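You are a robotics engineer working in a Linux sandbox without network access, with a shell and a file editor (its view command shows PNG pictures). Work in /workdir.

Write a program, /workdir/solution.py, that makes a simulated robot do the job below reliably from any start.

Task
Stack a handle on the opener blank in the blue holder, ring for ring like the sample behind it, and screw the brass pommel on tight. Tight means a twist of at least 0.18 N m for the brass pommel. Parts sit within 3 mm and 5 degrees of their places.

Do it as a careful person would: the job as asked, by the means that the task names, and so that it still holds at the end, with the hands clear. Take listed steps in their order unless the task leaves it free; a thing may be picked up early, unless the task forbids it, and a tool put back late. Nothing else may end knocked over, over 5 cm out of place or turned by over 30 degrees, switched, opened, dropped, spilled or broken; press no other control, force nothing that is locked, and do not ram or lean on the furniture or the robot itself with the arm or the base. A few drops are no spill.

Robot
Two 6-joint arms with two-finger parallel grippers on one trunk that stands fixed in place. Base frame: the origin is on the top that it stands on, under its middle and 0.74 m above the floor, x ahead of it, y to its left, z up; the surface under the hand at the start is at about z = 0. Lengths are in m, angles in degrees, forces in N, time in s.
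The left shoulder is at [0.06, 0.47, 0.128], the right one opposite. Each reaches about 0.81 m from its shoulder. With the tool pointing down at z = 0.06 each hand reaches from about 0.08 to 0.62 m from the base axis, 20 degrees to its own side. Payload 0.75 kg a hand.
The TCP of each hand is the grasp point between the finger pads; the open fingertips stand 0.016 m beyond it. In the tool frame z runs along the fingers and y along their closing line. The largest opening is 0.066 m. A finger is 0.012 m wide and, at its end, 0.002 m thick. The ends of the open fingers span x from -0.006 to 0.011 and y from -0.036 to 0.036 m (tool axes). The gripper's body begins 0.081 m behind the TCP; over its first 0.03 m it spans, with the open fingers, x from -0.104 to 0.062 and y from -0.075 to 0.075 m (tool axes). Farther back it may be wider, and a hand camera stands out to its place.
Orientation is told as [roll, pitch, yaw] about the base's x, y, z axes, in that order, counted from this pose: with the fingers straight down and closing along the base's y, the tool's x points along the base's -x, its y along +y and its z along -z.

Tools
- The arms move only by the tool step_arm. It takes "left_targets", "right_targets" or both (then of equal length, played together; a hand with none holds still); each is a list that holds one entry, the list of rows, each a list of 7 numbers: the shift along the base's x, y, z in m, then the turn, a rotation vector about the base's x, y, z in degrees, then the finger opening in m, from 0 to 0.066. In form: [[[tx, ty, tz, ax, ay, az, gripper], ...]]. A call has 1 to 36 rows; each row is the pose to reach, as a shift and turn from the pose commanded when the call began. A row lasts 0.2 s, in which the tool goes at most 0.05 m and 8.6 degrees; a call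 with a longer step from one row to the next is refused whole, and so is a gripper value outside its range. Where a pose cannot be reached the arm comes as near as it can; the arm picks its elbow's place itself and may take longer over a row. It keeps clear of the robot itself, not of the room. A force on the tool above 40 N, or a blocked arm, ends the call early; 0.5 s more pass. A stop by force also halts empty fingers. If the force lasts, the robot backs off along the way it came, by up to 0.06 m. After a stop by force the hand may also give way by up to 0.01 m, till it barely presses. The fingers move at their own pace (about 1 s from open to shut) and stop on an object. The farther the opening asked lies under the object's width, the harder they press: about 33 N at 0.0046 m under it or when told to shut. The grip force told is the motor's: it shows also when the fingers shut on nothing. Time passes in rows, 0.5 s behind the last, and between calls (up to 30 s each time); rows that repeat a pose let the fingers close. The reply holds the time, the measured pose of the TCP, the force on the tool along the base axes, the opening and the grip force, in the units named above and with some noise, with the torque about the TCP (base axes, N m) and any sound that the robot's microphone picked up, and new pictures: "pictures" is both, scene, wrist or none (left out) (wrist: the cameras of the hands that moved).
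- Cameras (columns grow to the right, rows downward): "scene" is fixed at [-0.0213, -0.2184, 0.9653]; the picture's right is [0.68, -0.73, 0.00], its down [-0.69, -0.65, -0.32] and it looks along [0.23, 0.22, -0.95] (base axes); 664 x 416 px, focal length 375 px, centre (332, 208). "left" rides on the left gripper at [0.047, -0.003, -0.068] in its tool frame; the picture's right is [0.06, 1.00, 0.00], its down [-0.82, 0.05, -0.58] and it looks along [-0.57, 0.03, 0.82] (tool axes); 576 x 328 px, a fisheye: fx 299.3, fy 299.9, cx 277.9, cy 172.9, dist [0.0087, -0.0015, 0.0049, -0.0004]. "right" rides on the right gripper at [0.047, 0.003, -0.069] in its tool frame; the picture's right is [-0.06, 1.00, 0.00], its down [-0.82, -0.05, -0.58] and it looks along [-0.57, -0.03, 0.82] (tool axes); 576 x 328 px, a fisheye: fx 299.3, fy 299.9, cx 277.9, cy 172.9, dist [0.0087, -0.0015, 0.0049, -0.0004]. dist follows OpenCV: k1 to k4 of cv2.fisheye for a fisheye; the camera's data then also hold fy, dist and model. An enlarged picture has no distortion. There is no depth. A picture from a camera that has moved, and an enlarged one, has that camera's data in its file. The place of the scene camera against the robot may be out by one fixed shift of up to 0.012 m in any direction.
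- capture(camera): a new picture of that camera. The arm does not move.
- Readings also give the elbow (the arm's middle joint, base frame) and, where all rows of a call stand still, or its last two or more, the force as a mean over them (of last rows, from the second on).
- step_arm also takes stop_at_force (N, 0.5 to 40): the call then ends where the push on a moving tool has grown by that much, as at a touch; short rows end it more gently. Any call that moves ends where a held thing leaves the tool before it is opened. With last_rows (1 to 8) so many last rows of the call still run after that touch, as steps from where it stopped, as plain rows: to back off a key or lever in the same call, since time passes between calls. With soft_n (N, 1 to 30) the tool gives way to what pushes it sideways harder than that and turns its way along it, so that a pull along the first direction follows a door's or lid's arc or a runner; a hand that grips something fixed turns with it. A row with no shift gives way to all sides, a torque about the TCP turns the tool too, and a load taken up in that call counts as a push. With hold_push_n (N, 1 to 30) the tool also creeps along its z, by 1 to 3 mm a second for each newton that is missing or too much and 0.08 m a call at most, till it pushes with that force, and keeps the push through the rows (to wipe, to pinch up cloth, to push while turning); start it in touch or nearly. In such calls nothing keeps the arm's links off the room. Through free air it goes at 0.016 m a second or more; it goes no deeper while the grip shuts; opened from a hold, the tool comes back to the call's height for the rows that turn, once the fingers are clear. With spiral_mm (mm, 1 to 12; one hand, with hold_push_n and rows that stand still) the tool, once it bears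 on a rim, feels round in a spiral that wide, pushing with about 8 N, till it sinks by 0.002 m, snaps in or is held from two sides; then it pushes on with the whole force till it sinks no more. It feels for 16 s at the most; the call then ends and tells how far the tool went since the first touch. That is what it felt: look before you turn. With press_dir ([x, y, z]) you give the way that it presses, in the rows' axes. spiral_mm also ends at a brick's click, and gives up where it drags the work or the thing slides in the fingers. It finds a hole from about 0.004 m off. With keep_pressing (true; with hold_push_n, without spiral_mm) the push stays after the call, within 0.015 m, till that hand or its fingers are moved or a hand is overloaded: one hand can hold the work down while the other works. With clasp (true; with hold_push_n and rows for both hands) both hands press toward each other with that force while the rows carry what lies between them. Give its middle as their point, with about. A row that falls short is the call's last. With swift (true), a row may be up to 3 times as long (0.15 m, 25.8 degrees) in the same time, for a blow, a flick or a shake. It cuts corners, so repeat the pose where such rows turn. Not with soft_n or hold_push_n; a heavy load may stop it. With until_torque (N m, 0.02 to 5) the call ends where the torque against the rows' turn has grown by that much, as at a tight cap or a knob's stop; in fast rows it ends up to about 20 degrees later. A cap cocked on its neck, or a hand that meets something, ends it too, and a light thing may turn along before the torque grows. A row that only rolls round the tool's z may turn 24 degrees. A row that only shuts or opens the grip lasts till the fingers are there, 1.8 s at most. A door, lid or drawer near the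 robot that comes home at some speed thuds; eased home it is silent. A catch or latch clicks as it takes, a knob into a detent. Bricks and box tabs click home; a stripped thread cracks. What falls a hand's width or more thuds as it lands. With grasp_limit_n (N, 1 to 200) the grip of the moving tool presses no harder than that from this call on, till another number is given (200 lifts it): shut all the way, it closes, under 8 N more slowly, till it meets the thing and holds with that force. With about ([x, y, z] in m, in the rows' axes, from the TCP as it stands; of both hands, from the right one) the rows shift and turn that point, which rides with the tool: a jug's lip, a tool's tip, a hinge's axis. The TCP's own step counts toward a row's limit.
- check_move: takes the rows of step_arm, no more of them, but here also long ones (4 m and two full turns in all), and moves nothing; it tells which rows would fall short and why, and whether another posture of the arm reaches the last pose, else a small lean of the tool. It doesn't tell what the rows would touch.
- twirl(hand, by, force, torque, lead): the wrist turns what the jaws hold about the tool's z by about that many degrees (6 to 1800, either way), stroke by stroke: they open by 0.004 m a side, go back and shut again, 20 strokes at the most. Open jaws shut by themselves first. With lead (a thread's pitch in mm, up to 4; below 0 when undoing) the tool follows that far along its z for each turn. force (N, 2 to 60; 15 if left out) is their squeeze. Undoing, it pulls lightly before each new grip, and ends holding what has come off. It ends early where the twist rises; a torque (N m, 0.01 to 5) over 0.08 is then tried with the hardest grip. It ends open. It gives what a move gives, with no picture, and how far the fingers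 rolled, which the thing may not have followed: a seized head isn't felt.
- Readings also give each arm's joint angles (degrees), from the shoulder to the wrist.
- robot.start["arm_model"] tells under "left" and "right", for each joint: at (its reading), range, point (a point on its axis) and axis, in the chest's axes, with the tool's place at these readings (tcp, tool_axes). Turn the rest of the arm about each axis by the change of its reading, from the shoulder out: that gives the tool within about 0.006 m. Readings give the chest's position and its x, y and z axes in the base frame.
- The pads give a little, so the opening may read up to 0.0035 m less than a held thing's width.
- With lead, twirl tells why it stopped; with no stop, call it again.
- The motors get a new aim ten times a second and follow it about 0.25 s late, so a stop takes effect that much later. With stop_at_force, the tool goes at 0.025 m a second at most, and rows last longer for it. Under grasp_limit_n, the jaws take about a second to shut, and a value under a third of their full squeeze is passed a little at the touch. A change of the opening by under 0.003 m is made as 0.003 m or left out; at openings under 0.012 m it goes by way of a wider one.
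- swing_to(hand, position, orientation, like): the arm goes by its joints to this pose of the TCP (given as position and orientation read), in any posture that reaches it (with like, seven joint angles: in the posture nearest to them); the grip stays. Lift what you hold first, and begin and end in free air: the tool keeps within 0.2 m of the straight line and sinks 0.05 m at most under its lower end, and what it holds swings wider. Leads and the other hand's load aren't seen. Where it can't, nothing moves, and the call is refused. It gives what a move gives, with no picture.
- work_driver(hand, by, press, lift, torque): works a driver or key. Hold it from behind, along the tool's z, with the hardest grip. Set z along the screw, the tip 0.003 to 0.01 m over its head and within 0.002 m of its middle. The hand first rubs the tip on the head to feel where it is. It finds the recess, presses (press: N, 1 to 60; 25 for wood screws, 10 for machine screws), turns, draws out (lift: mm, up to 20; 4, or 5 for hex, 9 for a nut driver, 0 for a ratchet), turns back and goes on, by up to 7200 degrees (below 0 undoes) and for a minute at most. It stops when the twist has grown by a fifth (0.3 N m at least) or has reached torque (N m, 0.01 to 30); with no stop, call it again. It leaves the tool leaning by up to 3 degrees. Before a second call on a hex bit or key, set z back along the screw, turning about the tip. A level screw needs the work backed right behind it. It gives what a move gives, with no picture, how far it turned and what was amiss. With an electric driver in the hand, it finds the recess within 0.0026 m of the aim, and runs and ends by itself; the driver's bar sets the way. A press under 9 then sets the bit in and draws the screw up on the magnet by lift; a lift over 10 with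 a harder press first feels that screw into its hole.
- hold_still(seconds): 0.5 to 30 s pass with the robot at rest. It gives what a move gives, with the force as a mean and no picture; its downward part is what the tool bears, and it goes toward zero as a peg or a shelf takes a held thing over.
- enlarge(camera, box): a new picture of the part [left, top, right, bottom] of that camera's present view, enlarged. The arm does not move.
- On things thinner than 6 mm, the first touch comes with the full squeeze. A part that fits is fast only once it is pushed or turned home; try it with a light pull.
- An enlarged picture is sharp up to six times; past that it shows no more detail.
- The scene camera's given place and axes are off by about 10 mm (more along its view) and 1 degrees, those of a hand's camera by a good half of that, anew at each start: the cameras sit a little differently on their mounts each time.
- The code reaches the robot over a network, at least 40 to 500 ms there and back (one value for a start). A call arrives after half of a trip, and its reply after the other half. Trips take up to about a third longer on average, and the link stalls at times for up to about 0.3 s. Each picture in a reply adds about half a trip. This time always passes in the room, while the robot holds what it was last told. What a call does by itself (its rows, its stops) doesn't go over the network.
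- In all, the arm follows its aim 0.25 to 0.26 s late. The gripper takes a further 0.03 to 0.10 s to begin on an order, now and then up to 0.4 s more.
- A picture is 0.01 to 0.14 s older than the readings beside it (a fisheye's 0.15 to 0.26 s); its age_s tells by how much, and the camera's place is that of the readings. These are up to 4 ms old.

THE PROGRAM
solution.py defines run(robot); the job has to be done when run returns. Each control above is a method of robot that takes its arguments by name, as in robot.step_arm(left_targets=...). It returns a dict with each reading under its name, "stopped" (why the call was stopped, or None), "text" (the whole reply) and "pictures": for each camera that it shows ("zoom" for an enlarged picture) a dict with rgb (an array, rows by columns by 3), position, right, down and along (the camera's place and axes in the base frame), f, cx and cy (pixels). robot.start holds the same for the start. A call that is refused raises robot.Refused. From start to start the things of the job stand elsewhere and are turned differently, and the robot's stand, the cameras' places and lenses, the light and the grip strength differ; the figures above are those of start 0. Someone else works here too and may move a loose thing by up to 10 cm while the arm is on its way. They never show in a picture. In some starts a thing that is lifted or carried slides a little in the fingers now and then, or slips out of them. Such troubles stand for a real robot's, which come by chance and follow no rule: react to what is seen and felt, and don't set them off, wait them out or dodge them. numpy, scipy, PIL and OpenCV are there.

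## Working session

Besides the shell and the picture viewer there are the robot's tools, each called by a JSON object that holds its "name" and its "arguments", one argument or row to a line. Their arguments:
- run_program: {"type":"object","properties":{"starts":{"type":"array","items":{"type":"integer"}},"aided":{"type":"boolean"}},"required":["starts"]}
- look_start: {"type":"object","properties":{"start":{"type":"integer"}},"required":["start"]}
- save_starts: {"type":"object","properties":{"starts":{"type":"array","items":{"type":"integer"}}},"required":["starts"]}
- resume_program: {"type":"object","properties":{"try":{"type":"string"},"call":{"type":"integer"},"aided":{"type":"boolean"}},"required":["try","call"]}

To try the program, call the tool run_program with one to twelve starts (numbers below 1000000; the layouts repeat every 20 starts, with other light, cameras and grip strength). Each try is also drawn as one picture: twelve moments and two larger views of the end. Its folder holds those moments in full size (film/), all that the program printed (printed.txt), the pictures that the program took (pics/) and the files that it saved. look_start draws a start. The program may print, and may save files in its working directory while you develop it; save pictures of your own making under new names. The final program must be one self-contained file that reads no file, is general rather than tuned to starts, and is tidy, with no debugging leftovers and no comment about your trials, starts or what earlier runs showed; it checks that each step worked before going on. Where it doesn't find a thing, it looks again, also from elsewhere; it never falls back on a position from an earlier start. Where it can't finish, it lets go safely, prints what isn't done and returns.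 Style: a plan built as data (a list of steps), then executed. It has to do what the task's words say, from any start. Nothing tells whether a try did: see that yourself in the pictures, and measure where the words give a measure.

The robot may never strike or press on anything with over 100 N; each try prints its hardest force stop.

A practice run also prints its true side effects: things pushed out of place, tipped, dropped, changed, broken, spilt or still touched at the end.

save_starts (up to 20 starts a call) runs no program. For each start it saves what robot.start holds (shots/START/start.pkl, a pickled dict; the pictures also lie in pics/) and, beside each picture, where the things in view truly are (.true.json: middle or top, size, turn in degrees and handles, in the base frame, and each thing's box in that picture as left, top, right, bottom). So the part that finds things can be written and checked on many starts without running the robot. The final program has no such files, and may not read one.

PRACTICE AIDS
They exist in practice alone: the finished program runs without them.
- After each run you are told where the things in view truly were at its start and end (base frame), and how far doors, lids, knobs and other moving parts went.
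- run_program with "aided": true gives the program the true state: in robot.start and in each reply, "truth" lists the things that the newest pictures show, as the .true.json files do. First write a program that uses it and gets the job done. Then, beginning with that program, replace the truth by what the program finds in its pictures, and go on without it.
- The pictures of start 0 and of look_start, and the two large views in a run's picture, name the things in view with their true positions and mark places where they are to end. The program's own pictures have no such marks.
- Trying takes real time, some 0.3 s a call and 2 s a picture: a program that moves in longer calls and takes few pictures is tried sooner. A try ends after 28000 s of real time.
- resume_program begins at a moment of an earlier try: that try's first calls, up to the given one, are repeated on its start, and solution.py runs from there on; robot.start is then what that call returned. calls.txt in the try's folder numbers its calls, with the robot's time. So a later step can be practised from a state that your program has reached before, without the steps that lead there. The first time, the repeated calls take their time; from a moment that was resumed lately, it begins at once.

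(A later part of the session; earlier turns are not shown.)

```bash
cd /workdir; cat src/p0*.py src/p1*.py src/p2*.py src/p4*.py
```

```text
"""Stack the opener's handle like the sample and screw the pommel on.

Lengths are in metres and, unless a name says degrees, angles in radians.
A pose is a pair of a position and a rotation matrix, in the base frame.
"""
from contextlib import suppress
from copy import copy
from dataclasses import dataclass, field, replace
from functools import cached_property, lru_cache
from itertools import dropwhile, product

import cv2
import numpy as np
from scipy.optimize import least_squares
from scipy.spatial.transform import Rotation


# ---------------------------------------------------------------- geometry

UP = np.array([0.0, 0.0, 1.0])
TOOL_DOWN = np.diag([-1.0, 1.0, -1.0])
ORIGIN = (np.zeros(3), np.eye(3))


def norm(v):
    return float(np.linalg.norm(v))


def unit(v):
    return v / (np.linalg.norm(v, axis=-1, keepdims=True) + 1e-12)


def turn(vector):
    return Rotation.from_rotvec(vector).as_matrix()


def turn_of(matrix):
    return Rotation.from_matrix(matrix).as_rotvec()


def attitude(yaw_deg, tilt_deg):
    """The tool pointing down, its fingers tilted toward the given heading."""
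    angles = [0, -tilt_deg, yaw_deg]
    return Rotation.from_euler("xyz", angles, degrees=True).as_matrix() @ TOOL_DOWN


def heading(v):
    return float(np.degrees(np.arctan2(v[1], v[0])))


def degrees_between(a, b):
    return float(np.degrees(np.arccos(np.clip(unit(a) @ unit(b), -1, 1))))


def swing(a, b):
    """The smallest rotation that takes direction a to direction b."""
    axis = np.cross(a, b)
    if norm(axis) < 1e-9:
        axis = np.cross(a, [0.6, 0.8, 0.0])
    return turn(unit(axis) * np.radians(degrees_between(a, b)))


def compose(a, b):
    return a[0] + a[1] @ b[0], a[1] @ b[1]


def invert(a):
    return -a[1].T @ a[0], a[1].T


def place(pose, points):
    return pose[0] + np.asarray(points) @ pose[1].T


def shifted(pose, shift):
    return pose[0] + shift, pose[1]


def nudged(pose, twist):
    return pose[0] + twist[:3], turn(twist[3:]) @ pose[1]


def difference(a, b):
    """The shift and turn that take pose b to pose a."""
    return np.r_[a[0] - b[0], turn_of(a[1] @ b[1].T)]


def standing(x, y, yaw=0.0, z=0.0):
    return np.array([x, y, z], float), turn(UP * yaw)


# An outline is a pair of arrays: points on a body's visible edges, and the
# edges' directions there. The eye is given in the body's own frame.

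def join(outlines):
    return tuple(np.vstack(part) for part in zip(*outlines))


def segment(a, b, step):
    a, b = np.array(a, float), np.array(b, float)
    count = max(1, round(norm(b - a) / step))
    along = (np.arange(count)[:, None] + 0.5) / count
    return a + (b - a) * along, np.tile(unit(b - a), (count, 1))


def box_outline(low, high, eye, step):
    corners = np.array([low, high], float)
    facing = np.array([eye < corners[0], eye > corners[1]])
    lines = []
    for axis, s, t in product(range(3), (0, 1), (0, 1)):
        i, j = (axis + 1) % 3, (axis + 2) % 3
        if facing[s, i] or facing[t, j]:
            ends = corners.copy()
            ends[:, i], ends[:, j] = corners[s, i], corners[t, j]
            lines.append(segment(*ends, step))
    return join(lines)


def turned_outline(profile, eye, step, creases=(), count=64):
    """Outline of a turned body; its profile lists (radius, height) upward."""
    profile = np.array(profile, float)
    angle = np.arange(count) * 2 * np.pi / count
    out = np.c_[np.cos(angle), np.sin(angle), np.zeros(count)]
    run = np.diff(profile, axis=0)
    normal = unit(np.c_[run[:, 1], -run[:, 0]])
    level = normal[:, 0] * profile[:-1, 0] + normal[:, 1] * (profile[:-1, 1] - eye[2])
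    facing = normal[:, :1] * (out @ eye) > level[:, None]
    lines = []
    for k in range(1, len(profile) - 1):
        seen = facing[k - 1] | facing[k] if k in creases else facing[k - 1] != facing[k]
        lines.append((profile[k, 0] * out[seen] + profile[k, 1] * UP, np.cross(UP, out[seen])))
    for k, spread in enumerate(normal[:, 0] * norm(eye[:2])):
        if abs(level[k]) < spread and norm(run[k]) > 0.7 * step:
            for side in (-1, 1):
                at = np.arctan2(eye[1], eye[0]) + side * np.arccos(level[k] / spread)
                ends = [(r * np.cos(at), r * np.sin(at), z) for r, z in profile[k:k + 2]]
                lines.append(segment(*ends, step))
    return join(lines)


# ---------------------------------------------------------------- pictures

@dataclass
class Fit:
    """A body's pose in a picture, and how well its edges bear that out."""
    pose: tuple
    information: np.ndarray
    support: float
    seen: float


class View:
    """A picture together with the lens and the place of its camera."""

    def __init__(self, picture, pose=None):
        self.image = picture["rgb"].astype(np.float32)
        self.size = np.array(self.image.shape[1::-1])
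        self.focal = np.array([picture["f"], picture.get("fy", picture["f"])], float)
        self.centre = np.array([picture["cx"], picture["cy"]], float)
        self.fisheye = picture["dist"] if picture.get("model") == "fisheye" else None
        axes = np.array([picture["right"], picture["down"], picture["along"]]).T
        told = np.array(picture["position"], float), Rotation.from_matrix(axes).as_matrix()
        self.pose = pose or told
        self.covered = np.zeros(self.image.shape[:2], np.uint8)
        self._grain = {}

    @cached_property
    def yellowness(self):
        """The same view showing how yellow things are: brass stands out even where it mirrors the table."""
        red, green, blue = cv2.split(cv2.GaussianBlur(self.image, (0, 0), 0.6) + 20)
        other = copy(self)
        other.image, other._grain = np.dstack([80 * np.log((red + green) / 2 / blue), 0.3 * red]), {}
        return other

    def pixels(self, points):
        """Pixels of points that are given in the camera's frame."""
        if self.fisheye is None:
            flat = points[..., :2] / np.maximum(points[..., 2:], 1e-4)
        else:
            off_axis = np.hypot(points[..., 0], points[..., 1]) + 1e-12
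            angle = np.arctan2(off_axis, points[..., 2])
            bent = angle * np.polyval([*self.fisheye[::-1], 1], np.minimum(angle, 1.5) ** 2)
            flat = points[..., :2] * (bent / off_axis)[..., None]
        return flat * self.focal + self.centre

    def project(self, points):
        return self.pixels((np.asarray(points) - self.pose[0]) @ self.pose[1])

    def scale(self, point):
        """Pixels per metre at a point."""
        return self.focal[0] / norm(point - self.pose[0])

    def sample(self, pixels, image=None, blend=cv2.INTER_LINEAR):
        image = self.image if image is None else image
        grid = np.clip(pixels, -9, 9999).astype(np.float32).reshape(-1, pixels.shape[-2], 2)
        values = cv2.remap(image, grid, None, blend, borderMode=cv2.BORDER_REPLICATE)
        return values.reshape(*pixels.shape[:-1], -1)

    def shows(self, pixels):
        inside = ((pixels > 3) & (pixels < self.size - 4)).all(-1)
        return inside & (self.sample(pixels, self.covered, cv2.INTER_NEAREST)[..., 0] == 0)

    def cover(self, points, margin, farthest=9.0):
        """Mark what the hull of these points hides, as far as it lies before the camera and within this depth."""
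        points = (points - self.pose[0]) @ self.pose[1]
        for depth, side in ((0.02, 1), (farthest, -1)):
            kept = side * (points[:, 2] - depth) > 0
            cuts = [a + (b - a) * (depth - a[2]) / (b[2] - a[2]) for a, b in product(points[kept], points[~kept])]
            points = np.vstack([points[kept], *cuts])
        if len(points):
            hull = cv2.convexHull(self.pixels(points).astype(np.int32))
            cv2.fillConvexPoly(self.covered, hull, 1)
            cv2.polylines(self.covered, [hull], True, 1, max(1, int(2 * margin)))

    def trace(self, outline, pose):
        """An outline's offsets from the body's origin, pixels and normals."""
        points, tangents = outline(place(invert(pose), self.pose[0]))
        offsets, tangents = points @ pose[1].T, tangents @ pose[1].T
        pixels = self.project(pose[0] + offsets)
        along = unit(self.project(pose[0] + offsets + 1e-4 * tangents) - pixels)
        return offsets, pixels, np.c_[-along[:, 1], along[:, 0]]

    def edges(self, pixels, normals, reach):
        """Distance along each normal to the likeliest edge, and its strength."""
        stride = max(0.5, reach / 12)
        steps = np.arange(-reach - 3 * stride, reach + 3.1 * stride, stride)
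        across = pixels[:, None] + steps[None, :, None] * normals[:, None]
        along = np.c_[normals[:, 1], -normals[:, 0]][:, None]
        strip = sum(self.sample(across + k * along, blend=cv2.INTER_CUBIC) for k in (-1, 0, 1)) / 3
        slope = np.linalg.norm(strip[:, 4:] - strip[:, :-4], axis=2) / 2
        steps, inner = steps[3:-3], slope[:, 1:-1]
        peak = (inner >= slope[:, :-2]) & (inner > slope[:, 2:])
        best = (np.sqrt(inner) * peak * np.exp(-0.8 * (steps / reach) ** 2)).argmax(1)
        row = np.arange(len(best))
        before, at, after = (slope[row, best + k] for k in range(3))
        between = 0.5 * (before - after) / np.minimum(before - 2 * at + after, -1e-6)
        found = peak[row, best] & (at > 1.5) & self.shows(pixels)
        return (np.where(found, steps[best] + stride * between, 0),
                np.where(found, np.minimum(at / 12, 1), 0))

    def fit(self, outline, pose, spread, prior=None):
        """Pull an outline onto the picture's edges; spread bounds shift and turn."""
        prior = prior or pose
        stiffness = np.diag(1 / np.square(spread))
        scale = self.scale(pose[0])
        fine = max(2, 0.00045 * scale)
        for reach in [*np.geomspace(max(8, 0.003 * scale), fine, 6), fine]:
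            offsets, pixels, normals = self.trace(outline, pose)
            distance, strength = self.edges(pixels, normals, reach)
            moved = self.project(pose[0] + offsets + 1e-5 * np.eye(3)[:, None]) - pixels
            slope = (moved * normals).sum(2).T / 1e-5
            slope = np.c_[slope, np.cross(offsets, slope)]
            twist, pull = np.zeros(6), stiffness @ difference(prior, pose)
            for _ in range(4):
                left = distance - slope @ twist
                weight = strength / (1 + (3 * left / reach) ** 2) ** 2 * min(1, 2 * fine / reach) ** 2
                information = slope.T @ (slope * weight[:, None])
                twist = np.linalg.solve(information + stiffness, slope.T @ (weight * distance) + pull)
            pose = nudged(pose, twist)
        seen = self.shows(pixels)
        borne = np.sqrt(strength) * np.exp(-2 * ((distance - slope @ twist) / fine) ** 2)
        return Fit(pose, information, borne.sum() / max(seen.sum(), 1), seen.mean())

    def grain(self, shrink):
        """The direction of the edge at each pixel, as a doubled angle."""
        if shrink not in self._grain:
            small = cv2.resize(self.image, None, fx=1 / shrink, fy=1 / shrink, interpolation=cv2.INTER_AREA)
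            self._grain[shrink] = edge_grain(small, 1.0) * (self.covered[::shrink, ::shrink, None] == 0)[
                :small.shape[0], :small.shape[1]]
        return self._grain[shrink]

    def align(self, outline, pose, within):
        """Slide an outline across the picture to where it meets most edges."""
        shrink = 2 if self.scale(pose[0]) < 6000 else 4
        _, pixels, normals = self.trace(outline, pose)
        span = int(within * self.scale(pose[0]) / shrink) + 2
        grain = self.grain(shrink)
        cells = np.round((pixels + 0.5) / shrink - 0.5).astype(int)
        keep = ((cells >= -span) & (cells < np.array(grain.shape[1::-1]) + span)).all(1)
        if keep.sum() < 8:
            return pose, 0.0
        cells, normals = cells[keep], normals[keep]
        low, high = cells.min(0), cells.max(0) + 1
        stamp = np.zeros((*(high - low)[::-1], 2), np.float32)
        np.add.at(stamp, tuple((cells - low).T[::-1]), doubled(normals))
        grain = cv2.copyMakeBorder(grain, *[2 * span] * 4, cv2.BORDER_CONSTANT)
        grain = grain[low[1] + span:high[1] + 3 * span, low[0] + span:high[0] + 3 * span]
        score = cv2.matchTemplate(grain, stamp, cv2.TM_CCORR)
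        shift = (np.array(np.unravel_index(score.argmax(), score.shape)[::-1]) - span) * shrink
        sight = unit(pose[0] - self.pose[0])
        sideways = np.linalg.svd(sight[None])[2][1:]
        slope = (self.project(pose[0] + 1e-3 * sideways) - self.project(pose[0])).T / 1e-3
        return shifted(pose, np.linalg.solve(slope, shift) @ sideways), score.max() / len(keep)

    def fits_near(self, outline, pose, spread, within, depths=(0, 0.005, -0.005)):
        """Fits of an outline begun at a pose, and round it at several distances from the camera."""
        sight = unit(pose[0] - self.pose[0])
        starts = [self.align(outline, shifted(pose, depth * sight), within)[0] for depth in depths]
        return [self.fit(outline, start, spread) for start in (pose, *starts)]


def best_of(fits):
    return max(fits, key=lambda fit: fit.support)


def doubled(normals):
    return np.stack([normals[..., 0] ** 2 - normals[..., 1] ** 2, 2 * normals[..., 0] * normals[..., 1]], -1)


def edge_grain(image, blur):
    smooth = cv2.GaussianBlur(image, (0, 0), blur)
    slopes = np.stack([cv2.Sobel(smooth, -1, 1, 0), cv2.Sobel(smooth, -1, 0, 1)], -1) / 8
    grain = doubled(slopes).sum(2)
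    return grain / (np.linalg.norm(grain, axis=2, keepdims=True) + 30)


# ---------------------------------------------------------------- what the things look like

RADIUS = 0.013
POMMEL, SLEEVE = "brass pommel", "maple sleeve"
HEIGHT = {
    "brass ferrule": 0.011, "black spacer": 0.005, "white spacer": 0.005, "red spacer": 0.005,
    "blue spacer": 0.005, "green spacer": 0.005, "yellow spacer": 0.005, "copper ring": 0.005,
    "leather washer": 0.009, SLEEVE: 0.020, POMMEL: 0.018,
}
RINGS = [kind for kind in HEIGHT if kind != POMMEL]

BOARD_HALF, BOARD_TOP, PEDESTAL_TOP = 0.087, 0.009, 0.017
PEGS = np.array([(x, y, PEDESTAL_TOP) for x, y in product((-0.058, 0, 0.058), repeat=2)])
SHOULDER_TOP, ROD_TOP = 0.076, 0.1915

# A tone is a hue in degrees, a saturation and a log brightness against the table's.
# Each surface has a range of each: glare makes it paler and brighter.
ANY_HUE = (-60, 300)
SURFACES = {
    "table": ((80, 150), (0.11, 0.3), (-0.4, 0.25)),
    "wood": ((27, 37), (0.2, 0.45), (0.4, 0.8)),
    "holder": ((203, 213), (0.35, 0.65), (-0.3, 0.4)),
    "brass": ((35, 42), (0.5, 0.95), (0.1, 0.65)),
    "pale": (ANY_HUE, (0, 0.13), (0.05, 1)),
    "grey": (ANY_HUE, (0, 0.1), (-0.8, -0.1)),
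    "dark": (ANY_HUE, (0, 0.3), (-3, -1.05)),
}
FACES = {
    "brass ferrule": ((35, 40), (0.1, 0.92), (0.33, 0.8)),
    "black spacer": (ANY_HUE, (0, 0.25), (-1.1, -0.15)),
    "white spacer": (ANY_HUE, (0, 0.12), (0.58, 0.9)),
    "red spacer": ((3, 10), (0.42, 0.95), (0.48, 0.8)),
    "blue spacer": ((211, 218), (0.35, 0.85), (0.35, 0.62)),
    "green spacer": ((112, 130), (0.24, 0.6), (0.28, 0.5)),
    "yellow spacer": ((38, 42), (0.45, 0.8), (0.62, 0.9)),
    "copper ring": ((19, 25), (0.12, 0.85), (0.4, 0.86)),
    "leather washer": ((19, 24), (0.5, 0.76), (-0.1, 0.3)),
    SLEEVE: ((30, 35), (0.2, 0.4), (0.52, 0.8)),
    POMMEL: ((35, 41), (0.45, 0.87), (0.25, 0.68)),
}
FLANKS = {
    "brass ferrule": ((34, 49), (0.8, 1), (-0.3, 0.6)),
    "black spacer": (ANY_HUE, (0, 0.62), (-2, -0.6)),
    "white spacer": (ANY_HUE, (0, 0.32), (0.15, 0.9)),
    "red spacer": ((4, 13), (0.75, 1), (-0.35, 0.65)),
    "blue spacer": ((209, 227), (0.3, 0.95), (-0.6, 0.45)),
    "green spacer": ((82, 130), (0.48, 0.85), (-0.8, 0.4)),
    "yellow spacer": ((38, 44), (0.62, 0.9), (0.4, 0.85)),
    "copper ring": ((21, 28), (0.62, 0.92), (0.15, 0.62)),
    "leather washer": ((21, 26), (0.64, 0.84), (-1.1, 0)),
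    SLEEVE: ((32, 38), (0.38, 0.78), (-0.45, 0.8)),
    POMMEL: ((35, 59), (0.7, 1), (-0.8, 0.6)),
}
POMMEL_BASE = ((33, 42), (0.05, 0.95), (0.1, 0.85))
ANY_SIDE = {kind: [(min(face[0], flank[0]), max(face[1], flank[1])) for face, flank in zip(FACES[kind], FLANKS[kind])]
            for kind in HEIGHT}
# Tones that give a part away from afar, and those of the table, the holder and the wood in light or shade.
PATCHES = {**ANY_SIDE, "white spacer": (ANY_HUE, (0, 0.14), (0.45, 0.9)), "brass ferrule": ANY_SIDE[POMMEL],
           "copper ring": ((19, 27), (0.5, 0.92), (0.25, 0.86))}
GROUNDS = (((60, 160), (0.11, 0.5), (-1.3, 0.25)), ((195, 211), (0.3, 0.8), (-2, 0.4)), ((27, 38), (0.2, 0.62), (-0.7, 0.8)))
# High above the table, copper mirrors its green.
STACKED_FLANKS = {**FLANKS, "copper ring": ((27, 31), (0.82, 1), (-0.05, 0.45)),
                  SLEEVE: ((32, 38), (0.38, 0.7), (-0.45, 0.8)), POMMEL: ((35, 48), (0.7, 1), (-0.5, 0.55))}


def tone_of(rgb, level):
    hsv = cv2.cvtColor(np.float32(rgb).reshape(-1, 1, 3) + 4, cv2.COLOR_RGB2HSV).reshape(np.shape(rgb))
    return np.stack([(hsv[..., 0] + 60) % 360 - 60, hsv[..., 1], np.log(hsv[..., 2].clip(1)) - level], -1)


def outside(values, low, high):
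    return np.abs(values - np.clip(values, low, high))


def misfit(tones, ranges):
    """How far these tones lie outside a surface's ranges; the hue of a pale tone says little."""
    hue, saturation, brightness = (outside(tones[..., k], *ranges[k]) for k in range(3))
    hue = np.radians(np.minimum(hue, 70)) * tones[..., 1]
    return (hue / 0.03) ** 2 + (saturation / 0.05) ** 2 + (brightness / 0.1) ** 2


def table_level(view):
    """Log brightness of the table top in a wide picture."""
    tones = tone_of(view.image[::3, ::3], 0)
    green = (np.abs(tones[..., 0] - 130) < 50) & (tones[..., 1] > 0.08)
    return float(np.median(tones[green if green.any() else ~green][:, 2]))


def part_outline(kind):
    half, rim = HEIGHT[kind] / 2, RADIUS - 0.00004
    if kind == POMMEL:
        dome = [(0.0129, 0.001), (0.0125, 0.003), (0.0117, 0.0047), (0.0098, 0.0066), (0.007, 0.008), (0.0035, 0.0088)]
        profile, creases = [(0.003, 0.001 - half), (0.0038, -half), (0.0128, -half), *dome, (0, half)], (1, 2)
    else:
        upper = [(rim, half - 0.0005), (rim - 0.0005, half), (0.0043, half), (0.0033, half - 0.001)]
        profile = [(0.0033, 0), *[(r, -z) for r, z in upper[::-1]], *upper, (0.0033, 0)]
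        creases = (2, 3, 4, 5, 6, 7)

    def outline(eye):
        points, tangents = turned_outline(profile, eye, 0.001, creases)
        keep = (np.hypot(*points.T[:2]) > 0.006) | (points[:, 2] * np.sign(eye[2]) > 0)
        return points[keep], tangents[keep]
    return outline


def tip_outline(bare):
    """The rod's threaded end, of which this length stands out of the stack."""
    profile = [(0, -0.03), (0.00285, -0.03), (0.00285, -0.0106), (0.003, -0.0104), (0.003, -0.0015), (0.002, 0), (0, 0)]

    def outline(eye):
        points, tangents = turned_outline(profile, eye, 0.0005, creases=(2, 5), count=40)
        keep = points[:, 2] > -min(0.022, bare - 0.001)
        return points[keep], tangents[keep]
    return outline


def board_outline(eye):
    return box_outline((-BOARD_HALF, -BOARD_HALF, 0), (BOARD_HALF, BOARD_HALF, BOARD_TOP), eye, 0.003)


def holder_outline(eye):
    return join([box_outline((-0.03, -0.05, 0), (0.03, 0.05, 0.008), eye, 0.002),
                 box_outline((-0.015, -0.031, 0.008), (0.015, 0.031, 0.03), eye, 0.002)])


def sample_outline(eye):
    label = [(-0.0356, -0.05, 0.003), (-0.0356, 0.05, 0.003), (-0.0284, 0.05, 0.03), (-0.0284, -0.05, 0.03)]
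    return join([*(segment(label[k - 1], label[k], 0.003) for k in range(4)),
                 box_outline((0.0305, -0.04, 0.008), (0.0335, 0.04, 0.223), eye, 0.004),
                 turned_outline([(0, SHOULDER_TOP), (RADIUS, SHOULDER_TOP), (RADIUS, 0.19)], eye, 0.002)])


def lattice(xs, ys, zs):
    return np.array(list(product(xs, ys, zs)), float)


def rim(half_x, half_y, z):
    steps = (-0.8, -0.4, 0, 0.4, 0.8)
    return np.vstack([lattice((-half_x, half_x), np.multiply(steps, half_y), [z]),
                      lattice(np.multiply(steps, half_x), (-half_y, half_y), [z])])


@dataclass(frozen=True)
class Fixture:
    """A large thing: its edges, and groups of points with the surfaces that may show there."""
    name: str
    outline: object
    symmetry_deg: int
    pattern: tuple
    least_score: float


BOARD = Fixture("board", board_outline, 90, (
    (rim(0.08, 0.08, BOARD_TOP), ("wood",)),
    (lattice((-0.029, 0.029), (-0.029, 0.029), [BOARD_TOP]), ("wood",)),
    (rim(0.098, 0.098, BOARD_TOP), ("table", "holder", "pale"))), 0.42)
HOLDER = Fixture("holder", holder_outline, 180, (
    (rim(0.024, 0.044, 0.008), ("holder",)),
    (rim(0.039, 0.059, 0.008), ("table", "wood", "pale"))), 0.45)
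SAMPLE = Fixture("sample", sample_outline, 360, (
    (lattice([-0.032], (-0.044, -0.038, 0.038, 0.044), [0.016]), ("pale",)),
    (lattice((-0.005, 0.008), (-0.042, -0.036, 0.036, 0.042), [0.008]), ("dark",)),
    (lattice([0.03], (-0.032, -0.024, 0.024, 0.032), (0.1, 0.15, 0.21)), ("pale", "grey")),
    (lattice([0.03], (-0.05, 0.05), (0.1, 0.15, 0.21)), ("table", "wood", "dark")),
    (lattice((-0.005, 0.005), (-0.005, 0.005), [0.19]), ("brass", "wood"))), 0.3)
```

```bash
cd /workdir; cat src/p5*.py src/p7*.py
```

```text
# ---------------------------------------------------------------- finding things in a picture

WORK_AREA = np.array([(-0.25, -0.6), (0.75, 0.6)])


class Grid:
    """A grid on the table onto which pictures are laid out flat."""

    def __init__(self, area, cell):
        self.low, self.cell = area[0], cell
        self.xs, self.ys = (np.arange(low, high, cell) for low, high in area.T)

    def pixels(self, view, z):
        x, y = np.meshgrid(self.xs, self.ys, indexing="ij")
        return view.project(np.stack([x, y, np.full_like(x, z)], -1))

    def point(self, index, z):
        return np.r_[self.low + self.cell * np.array(index), z]


def find_fixture(view, level, fixture, count=1):
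    """Poses of up to count such fixtures that the picture shows, best first."""
    grid, border = Grid(WORK_AREA, 0.004), 36
    tones = tone_of(view.image, level)
    surfaces = np.argmin([misfit(tones, ranges) for ranges in SURFACES.values()], axis=0)
    layers = {}
    for points, names in fixture.pattern:
        wanted = np.isin(surfaces, [list(SURFACES).index(name) for name in names]).astype(np.float32)
        for z in np.unique(points[:, 2]):
            pixels = grid.pixels(view, z)
            layer = view.sample(pixels, wanted)[..., 0] * view.shows(pixels)
            layers[names, z] = np.pad(cv2.GaussianBlur(layer, (0, 0), 0.8), border)
    yaws = np.radians(np.arange(0, fixture.symmetry_deg, 6 if fixture.symmetry_deg < 360 else 10))
    rows, columns = len(grid.xs), len(grid.ys)
    scores = np.ones((len(yaws), rows, columns), np.float32)
    for score, yaw in zip(scores, yaws):
        for points, names in fixture.pattern:
            cells = np.round(points @ turn(UP * yaw).T / grid.cell).astype(int) + border
            score *= sum(layers[names, z][i:i + rows, j:j + columns]
                         for (i, j, _), z in zip(cells, points[:, 2])) / len(points)
    found = []
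    while len(found) < count and scores.max() > fixture.least_score:
        k, i, j = np.unravel_index(scores.argmax(), scores.shape)
        found.append(standing(*grid.point((i, j), 0)[:2], yaws[k]))
        scores[:, max(0, i - 30):i + 30, max(0, j - 30):j + 30] = 0
    return found


# ---------------------------------------------------------------- what stands on the table

UPRIGHT_SPREAD, FREE_SPREAD = [0.01, 0.01, 0.004, 0.01, 0.01, 0.001], [0.01] * 3 + [0.2] * 3
# The robot's mast leans back: how far ahead it reaches, up to which height.
MAST_STEPS = ((0.025, 0.19), (-0.005, 0.26), (-0.03, 1))


@dataclass(eq=False)
class Part:
    """A ring or the pommel: its middle and axis, how badly each kind would explain it, and whether it has moved."""
    kind: str
    pose: tuple
    doubt: dict = field(default_factory=dict)
    strayed: bool = False

    @property
    def axis(self):
        return self.pose[1][:, 2]

    @property
    def level(self):
        return (self.axis[2] if self.kind == POMMEL else abs(self.axis[2])) > 0.995

    @property
    def top(self):
        upright = abs(self.axis[2])
        return self.pose[0][2] + HEIGHT[self.kind] / 2 * upright + RADIUS * np.sqrt(max(0, 1 - upright ** 2))


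def block(pose, half_x, half_y, top, rounding=0.0, forward=0.0):
    """An obstacle that stands on the table: a box with rounded corners."""
    x, y, _ = place(pose, [forward, 0, 0])
    return x, y, np.radians(heading(pose[1][:, 0])), half_x - rounding, half_y - rounding, rounding, top


def post(point, radius, top):
    return block(standing(*point[:2]), radius, radius, top, radius)


def corners(pose, half_x, half_y, top, forward=0.0):
    return place(pose, lattice((forward - half_x, forward + half_x), (-half_y, half_y), (0, top)))


class Bench:
    """All that is known of the things on the table."""

    def __init__(self, shoulders):
        self.shoulders = shoulders
        self.boards, self.parts, self.stacked = [], [], []
        self.holder = self.sample = None

    @property
    def tip(self):
        return self.holder[0] + ROD_TOP * UP

    @property
    def stack_top(self):
        return SHOULDER_TOP + sum(HEIGHT[kind] for kind in self.stacked)

    def parts_of(self, kind):
        return [part for part in self.parts if part.kind == kind]

    def note(self, part):
        """Add a part that was seen, together with what earlier looks at that place showed."""
        for known in [known for known in self.parts if norm((known.pose[0] - part.pose[0])[:2]) < 0.022]:
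            self.parts.remove(known)
            least = min(known.doubt.values())
            part.doubt = {kind: doubt + 0.7 * min(known.doubt[kind] - least, 12) for kind, doubt in part.doubt.items()}
        part.kind = min(part.doubt, key=part.doubt.get)
        self.parts.append(part)

    def supports(self, point, within):
        """Heights at which a part near this point may rest."""
        heights = set()
        for board in self.boards:
            local = place(invert(board), point)
            inside = BOARD_HALF - np.abs(local[:2]).max()
            if np.linalg.norm((PEGS - local)[:, :2], axis=1).min() < within:
                heights.add(PEDESTAL_TOP)
            if inside > -within:
                heights.add(BOARD_TOP)
            if inside > within:
                return sorted(heights)
        return sorted(heights | {0.0})

    def on_board(self, point):
        return 0.0 not in self.supports(point, 0.002)

    def resting_height(self, kind, centre):
        """The height nearest this one at which the middle of a level part may be."""
        heights = np.array(self.supports(centre, 0.006)) + HEIGHT[kind] / 2
        return heights[np.abs(heights - centre[2]).argmin()]

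    def obstacles(self, without=None):
        solids = [block(ORIGIN, 5, 5, 0), post(ORIGIN[0], 0.05, 0.11)]
        solids += [block(ORIGIN, 0.15, 0.028, top, 0.028, front - 0.15) for front, top in MAST_STEPS]
        for shoulder in self.shoulders:
            foot = standing(*shoulder[:2])
            solids += [block(foot, 0.16, 0.105, 0.03, 0.06, -0.055), post(shoulder, 0.075, 0.16)]
        for board in self.boards:
            solids.append(block(board, BOARD_HALF, BOARD_HALF, BOARD_TOP))
            solids += [post(peg, 0.007, 0.021) for peg in place(board, PEGS)
                       if without is None or norm((peg - without.pose[0])[:2]) > 0.004]
        if self.holder is not None:
            solids += [block(self.holder, 0.03, 0.05, 0.01), block(self.holder, 0.015, 0.031, 0.03),
                       block(self.holder, 0.006, 0.022, 0.066), post(self.tip, RADIUS + 0.001, self.stack_top),
                       post(self.tip, 0.004, ROD_TOP)]
        if self.sample is not None:
            solids += [block(self.sample, 0.037, 0.05, 0.032), post(self.sample[0], 0.022, 0.203),
                       block(self.sample, 0.004, 0.04, 0.225, forward=0.032), block(self.sample, 1, 2, 2, forward=1.27)]
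        for part in self.parts:
            if part is not without:
                solids.append(post(part.pose[0], RADIUS if part.level else 0.016, part.top))
        return np.array(solids)

    def cover(self, view, farthest=9.0):
        """Mark what the tall things within this depth hide in a picture."""
        boxes = [corners(ORIGIN, 0.045, 0.045, 0.06),
                 *(corners(standing(*shoulder[:2]), 0.1, 0.1, 0.04) for shoulder in self.shoulders)]
        if self.holder is not None:
            boxes.append(corners(self.holder, 0.016, 0.018, self.stack_top + 0.003))
        if self.sample is not None:
            boxes += [corners(self.sample, 0.036, 0.05, 0.03), corners(self.sample, 0.024, 0.04, 0.225, 0.01)]
        for box in boxes:
            view.cover(box, 2, farthest)


def clearance(body, obstacles):
    """The least distance between each set of balls and the obstacles."""
    centres, radii = body
    least = np.full(len(centres), 0.1)
    low, high = centres.min((0, 1)), centres.max((0, 1))
    for x, y, yaw, half_x, half_y, rounding, top in obstacles:
        span = np.hypot(half_x, half_y) + rounding + 0.08
        if top < low[2] - 0.08 or (np.array([x, y]) < low[:2] - span).any() or (np.array([x, y]) > high[:2] + span).any():
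            continue
        dx, dy = centres[..., 0] - x, centres[..., 1] - y
        along = np.abs(dx * np.cos(yaw) + dy * np.sin(yaw)) - half_x
        across = np.abs(dy * np.cos(yaw) - dx * np.sin(yaw)) - half_y
        distance = beyond(beyond(along, across) - rounding, centres[..., 2] - top) - radii
        least = np.minimum(least, distance.min(1))
    return least


def beyond(a, b):
    """Signed distance from a corner, given the signed distances from its two faces."""
    return np.hypot(np.maximum(a, 0), np.maximum(b, 0)) + np.minimum(np.maximum(a, b), 0)


class Overhead:
    """A picture laid out flat round a point, a millimetre to the cell."""
    OFFSETS = np.stack(np.meshgrid(*[np.arange(-22, 23)] * 2, indexing="ij"), -1).astype(np.float32)
    DISTANCE = np.linalg.norm(OFFSETS, axis=2)

    def __init__(self, view, level, point, within):
        self.grid, self.z = Grid(np.array([point[:2] - within, point[:2] + within]), 0.001), point[2]
        pixels = self.grid.pixels(view, self.z)
        self.image = view.sample(pixels, cv2.GaussianBlur(view.image, (0, 0), max(0.3, 0.0004 * view.scale(point))))
        self.shown, self.tones = view.shows(pixels), tone_of(self.image, level)

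    def mean(self, image, low, high):
        """At each cell, an image's mean between these distances from it."""
        band = np.float32((self.DISTANCE > low) & (self.DISTANCE < high))
        return cv2.filter2D(np.float32(image), -1, band / band.sum(), borderType=cv2.BORDER_CONSTANT)

    def roundness(self):
        grain = edge_grain(self.image, 0.9) * self.shown[..., None]
        band = np.exp(-0.5 * (self.DISTANCE - 12.7) ** 2)
        stamp = doubled(unit(self.OFFSETS[..., ::-1])) * band[..., None] / band.sum()
        return sum(cv2.filter2D(grain[..., k], -1, stamp[..., k], borderType=cv2.BORDER_CONSTANT) for k in (0, 1))

    def peaks(self, score, least):
        spots = []
        while score.max() > least:
            i, j = np.unravel_index(score.argmax(), score.shape)
            spots.append(self.grid.point((i, j), self.z))
            cv2.circle(score, (int(j), int(i)), 21, 0, -1)
        return spots

    def spot_parts(self):
        """Places that show something round and of the colour of a part's face."""
        table, wood = (misfit(self.tones, SURFACES[name]) for name in ("table", "wood"))
        colour = 0
        for kind in HEIGHT:
            ground = np.minimum(9, table if kind == SLEEVE else np.minimum(table, wood + 1))
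            member = self.shown * (0.5 + 0.5 * np.tanh((ground - misfit(self.tones, FACES[kind])) / 2))
            apart = 1 - 0.55 * self.mean(member + ~self.shown, 16, 22)
            if kind == SLEEVE:
                apart = 0.25 + 0.75 * self.mean(self.shown & (table < wood), 16, 22)
            colour = np.maximum(colour, self.mean(member, 4.5, 10.5) * apart)
        return self.peaks(colour + self.roundness(), 0.85)

    def spot_colour(self, kind):
        """Places that show a patch of this kind's colour and of about its size, the likeliest first."""
        ground = np.min([misfit(self.tones, ranges) for ranges in (GROUNDS[:-1] if kind == SLEEVE else GROUNDS)], axis=0)
        member = self.shown & (misfit(self.tones, PATCHES[kind]) < np.minimum(4, ground - 0.5))
        return self.peaks(self.mean(member, -1, 11) - 2 * self.mean(member, 17, 22), 0.2)


def circle(radius, z=0.0):
    angle = np.arange(24) * np.pi / 12
    return np.c_[radius * np.cos(angle), radius * np.sin(angle), np.full(24, z)]


def tone_at(view, level, pose, points):
    """The middling tone of those of these points of a body that the picture shows."""
    pixels = view.project(place(pose, points))
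    shown = view.shows(pixels)
    return tone_of(np.median(view.sample(pixels)[shown if shown.any() else ~shown], axis=0), level)


def face_tone(view, level, pose, z):
    return tone_at(view, level, pose, np.vstack([circle(radius, z) for radius in (0.0065, 0.0085, 0.0105)]))


def colour_doubt(view, level, kind, pose):
    """How unlike this kind's the face, the hole and the flank of a part at this pose look."""
    height, eye = HEIGHT[kind], place(invert(pose), view.pose[0])
    domed = kind == POMMEL and eye[2] > 0
    top = np.sign(eye[2]) * height * (0.35 if domed else 0.5)
    face = face_tone(view, level, pose, top)
    if kind == POMMEL and unit(eye)[2] < -0.5:
        return 2 + min(misfit(face, POMMEL_BASE), 25)
    hole = min(tone_at(view, level, pose, circle(radius, top))[2] for radius in (0.0015, 0.0022, 0.0028, 0.0034))
    shade = (-0.25, 9) if domed else (-9, -0.8) if height > 0.01 else (-9, 9 if "black" in kind else -0.25)
    wall = np.vstack([circle(RADIUS, share * height) for share in (-0.2, 0, 0.2)])
    flank = tone_at(view, level, pose, wall[wall[:, :2] @ unit(eye[:2]) > 0.7 * RADIUS])
    slant, scale = abs(unit(eye)[2]), view.scale(pose[0])
    faces, flanks = (FACES[kind], FLANKS[kind]) if abs(pose[1][2, 2]) > 0.95 else [ANY_SIDE[kind]] * 2
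    return (min(1, 2 * slant) * (min(misfit(face, faces), 25) + min((outside(hole - face[2], *shade) / 0.1) ** 2, 9))
            + min(1, np.sqrt(1 - slant ** 2) * height * scale / 4) ** 2 * min(misfit(flank, flanks), 16))


def on_sight(view, point, z):
    """The point at height z that lies in line with this one in the picture."""
    sight = point - view.pose[0]
    return view.pose[0] + sight * (z - view.pose[0][2]) / sight[2]


def edges_of(kind, view):
    """The view in which a part of this kind stands out best."""
    return view.yellowness if kind == POMMEL else view


def fit_doubt(view, level, kind, fit):
    return colour_doubt(view, level, kind, fit.pose) + 30 * (0.82 - fit.support) + 30 * (fit.seen < 0.6)


def identify(view, level, spot, bench):
    """Fit each likely kind of part, standing level on what is there, to a spot; return the best, or None."""
    face = face_tone(view, level, (spot, np.eye(3)), 0)
    fits, doubt = {}, dict.fromkeys(HEIGHT, 40.0)
    for kind in sorted(HEIGHT, key=lambda kind: misfit(face, FACES[kind]))[:5]:
        edges, outline, height = edges_of(kind, view), part_outline(kind), HEIGHT[kind]
        starts = []
        for support in (0.0, BOARD_TOP, PEDESTAL_TOP):
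            middle = on_sight(view, spot, support + height - (0.007 if kind == POMMEL else 0)) * [1, 1, 0]
            if support in bench.supports(middle, 0.008):
                starts.append(edges.align(outline, (middle + (support + height / 2) * UP, np.eye(3)), 0.005))
        if starts and misfit(face, FACES[kind]) < 25:
            pose = max(starts, key=lambda start: start[1])[0]
            fits[kind] = edges.fit(outline, pose, [0.01, 0.01, 0.003, 0.02, 0.02, 0.001])
            afloat = outside(fits[kind].pose[0][2] - pose[0][2], -0.005, 0.005)
            doubt[kind] = fit_doubt(view, level, kind, fits[kind]) + min(6, 1500 * afloat)
    kind = min(doubt, key=doubt.get)
    return Part(kind, (fits[kind].pose[0], np.eye(3)), doubt) if doubt[kind] < 13 else None


def upturned(view, kind, centre):
    """The fit of a pommel that stands on its dome near this place, or None."""
    if kind != POMMEL:
        return None
    fit = best_of(view.yellowness.fits_near(part_outline(kind), (centre, TOOL_DOWN), UPRIGHT_SPREAD, 0.008))
    return fit if fit.support > 0.6 else None


def find_any_way_up(view, level, kind, centre, within):
    """A part of this kind near this place, however it lies, or None; it lies level unless its edges say otherwise."""
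    edges, outline = edges_of(kind, view), part_outline(kind)
    cones = [(0, 1), (21, 8), (43, 10), (66, 12), (90, 16)] + [(115, 12), (145, 8), (180, 1)] * (kind == POMMEL)
    starts = [edges.align(outline, (centre, turn(UP * 2 * np.pi * k / count) @ turn([0, np.radians(tilt), 0])), within)
              for tilt, count in cones for k in range(count)]
    fits = [edges.fit(outline, pose, FREE_SPREAD) for pose, _ in sorted(starts, key=lambda start: -start[1])[:6]]
    fit = min(fits, key=lambda fit: fit_doubt(view, level, kind, fit))
    axis = fit.pose[1][:, 2]
    axis = axis if kind == POMMEL or axis[2] > 0 else -axis
    over = upturned(view, kind, fit.pose[0])
    flat = over or best_of(edges.fits_near(outline, (fit.pose[0], np.eye(3)), UPRIGHT_SPREAD, 0.004))
    up = -UP if over else UP
    if flat.support > fit.support - 0.09 or degrees_between(axis, up) < 7 or over and axis[2] > 0:
        fit, axis = flat, up
    doubt = fit_doubt(view, level, kind, fit)
    if fit.support < 0.55 or doubt > 20:
        return None
    return Part(kind, (fit.pose[0], swing(UP, axis)), {**dict.fromkeys(HEIGHT, 40.0), kind: doubt})


def find_stray(view, level, kind, point, *others):
    """A part of this kind, however it lies, at a patch of its colour near a point or at another place; or None."""
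    spots = [spot for spot in Overhead(view, level, point, 0.055).spot_colour(kind) if norm(spot - point) < 0.03]
    parts = (find_any_way_up(view, level, kind, start, 0.008) for start in (*spots[:2], *others))
    return min(filter(None, parts), key=lambda part: part.doubt[kind], default=None)


def confirm_level(view, part):
    """The pose of a part that a close picture shows lying level, or None."""
    edges, outline = edges_of(part.kind, view), part_outline(part.kind)
    fit = best_of(edges.fits_near(outline, part.pose, UPRIGHT_SPREAD, 0.003, (0.005, -0.005)))
    free = edges.fit(outline, fit.pose, FREE_SPREAD)
    enough = 0.7 if part.kind == POMMEL else 0.55
    if fit.support < enough or degrees_between(free.pose[1][:, 2], UP) > 7 or upturned(view, part.kind, fit.pose[0]):
        return None
    return fit.pose[0], np.eye(3)


def has_face_of(view, level, kind, pose, rivals=()):
    """Whether the top of a part at this pose has this kind's colour, shaded or not, rather than a rival kind's."""
    face = face_tone(view, level, pose, HEIGHT[kind] * (0.35 if kind == POMMEL else 0.5))
    return (min(misfit(face + [0, 0, shadow], FACES[kind]) for shadow in (0, 0.25, 0.5)) < 30
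            and all(misfit(face, FACES[kind]) <= misfit(face, FACES[rival]) for rival in rivals))


def tops_stack(view, level, kind, bench, drift=0):
    """Whether the picture shows one more ring, of this kind, lying on the stack."""
    middle = bench.holder[0] + drift + (bench.stack_top + HEIGHT[kind] / 2) * UP
    fit = best_of(view.fits_near(part_outline(kind), (middle, np.eye(3)), UPRIGHT_SPREAD, 0.008))
    miss = fit.pose[0] - middle
    return (fit.support > 0.62 and norm(miss[:2]) < 0.008 and abs(miss[2]) < 0.0045
            and has_face_of(view, level, kind, fit.pose, bench.stacked[-1:] if HEIGHT[kind] < 0.006 else ()))


def flank_misfits(view, level, pose, heights):
    """For each kind, how unlike it the front of an upright handle looks at each of these heights."""
    eye = place(invert(pose), view.pose[0])
    angle, z = np.meshgrid(np.arctan2(eye[1], eye[0]) + np.linspace(-0.8, 0.8, 25), heights)
    pixels = view.project(place(pose, np.stack([RADIUS * np.cos(angle), RADIUS * np.sin(angle), z], -1)))
    tones = tone_of(np.median(view.sample(pixels), axis=1), level)
    return {kind: np.log1p(misfit(tones, STACKED_FLANKS[kind])) for kind in HEIGHT}


def read_stack(view, level, pose):
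    """The likeliest reading of a finished handle: its doubt, and its parts' kinds from the bottom up."""
    cell, below = 0.0005, 6
    heights = SHOULDER_TOP + cell * (np.arange(260) - below + 0.5)
    misfits = flank_misfits(view, level, pose, heights)
    best = {row: (0.3 * abs(row - below), ()) for row in range(2 * below)}
    readings = []
    for row in range(len(heights)):
        if row not in best:
            continue
        cost, kinds = best[row]
        for kind, height in HEIGHT.items():
            rows = round(height / cell)
            body = misfits[kind][row + 2:row + (20 if kind == POMMEL else rows - 2)]
            if kind == POMMEL and abs(heights[row] - ROD_TOP + 0.008) < 0.0045:
                readings.append((cost + body.sum(), (*kinds, kind)))
            elif kind != POMMEL and row + rows < len(heights):
                for end in (row + rows - 1, row + rows, row + rows + 1):
                    total = cost + 1 + rows * body.mean() + 2 * (end != row + rows)
                    if total < best.get(end, (np.inf,))[0]:
                        best[end] = total, (*kinds, kind)
    return min(readings)


def read_handle(view, pose):
    """The kinds of a finished handle's parts from the bottom up, or None where the picture leaves doubt."""
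    doubt, kinds = min(read_stack(view, table_level(view) + shade, pose) for shade in (0, -0.15, 0.15, 0.3))
    return kinds if doubt < 75 else None
```

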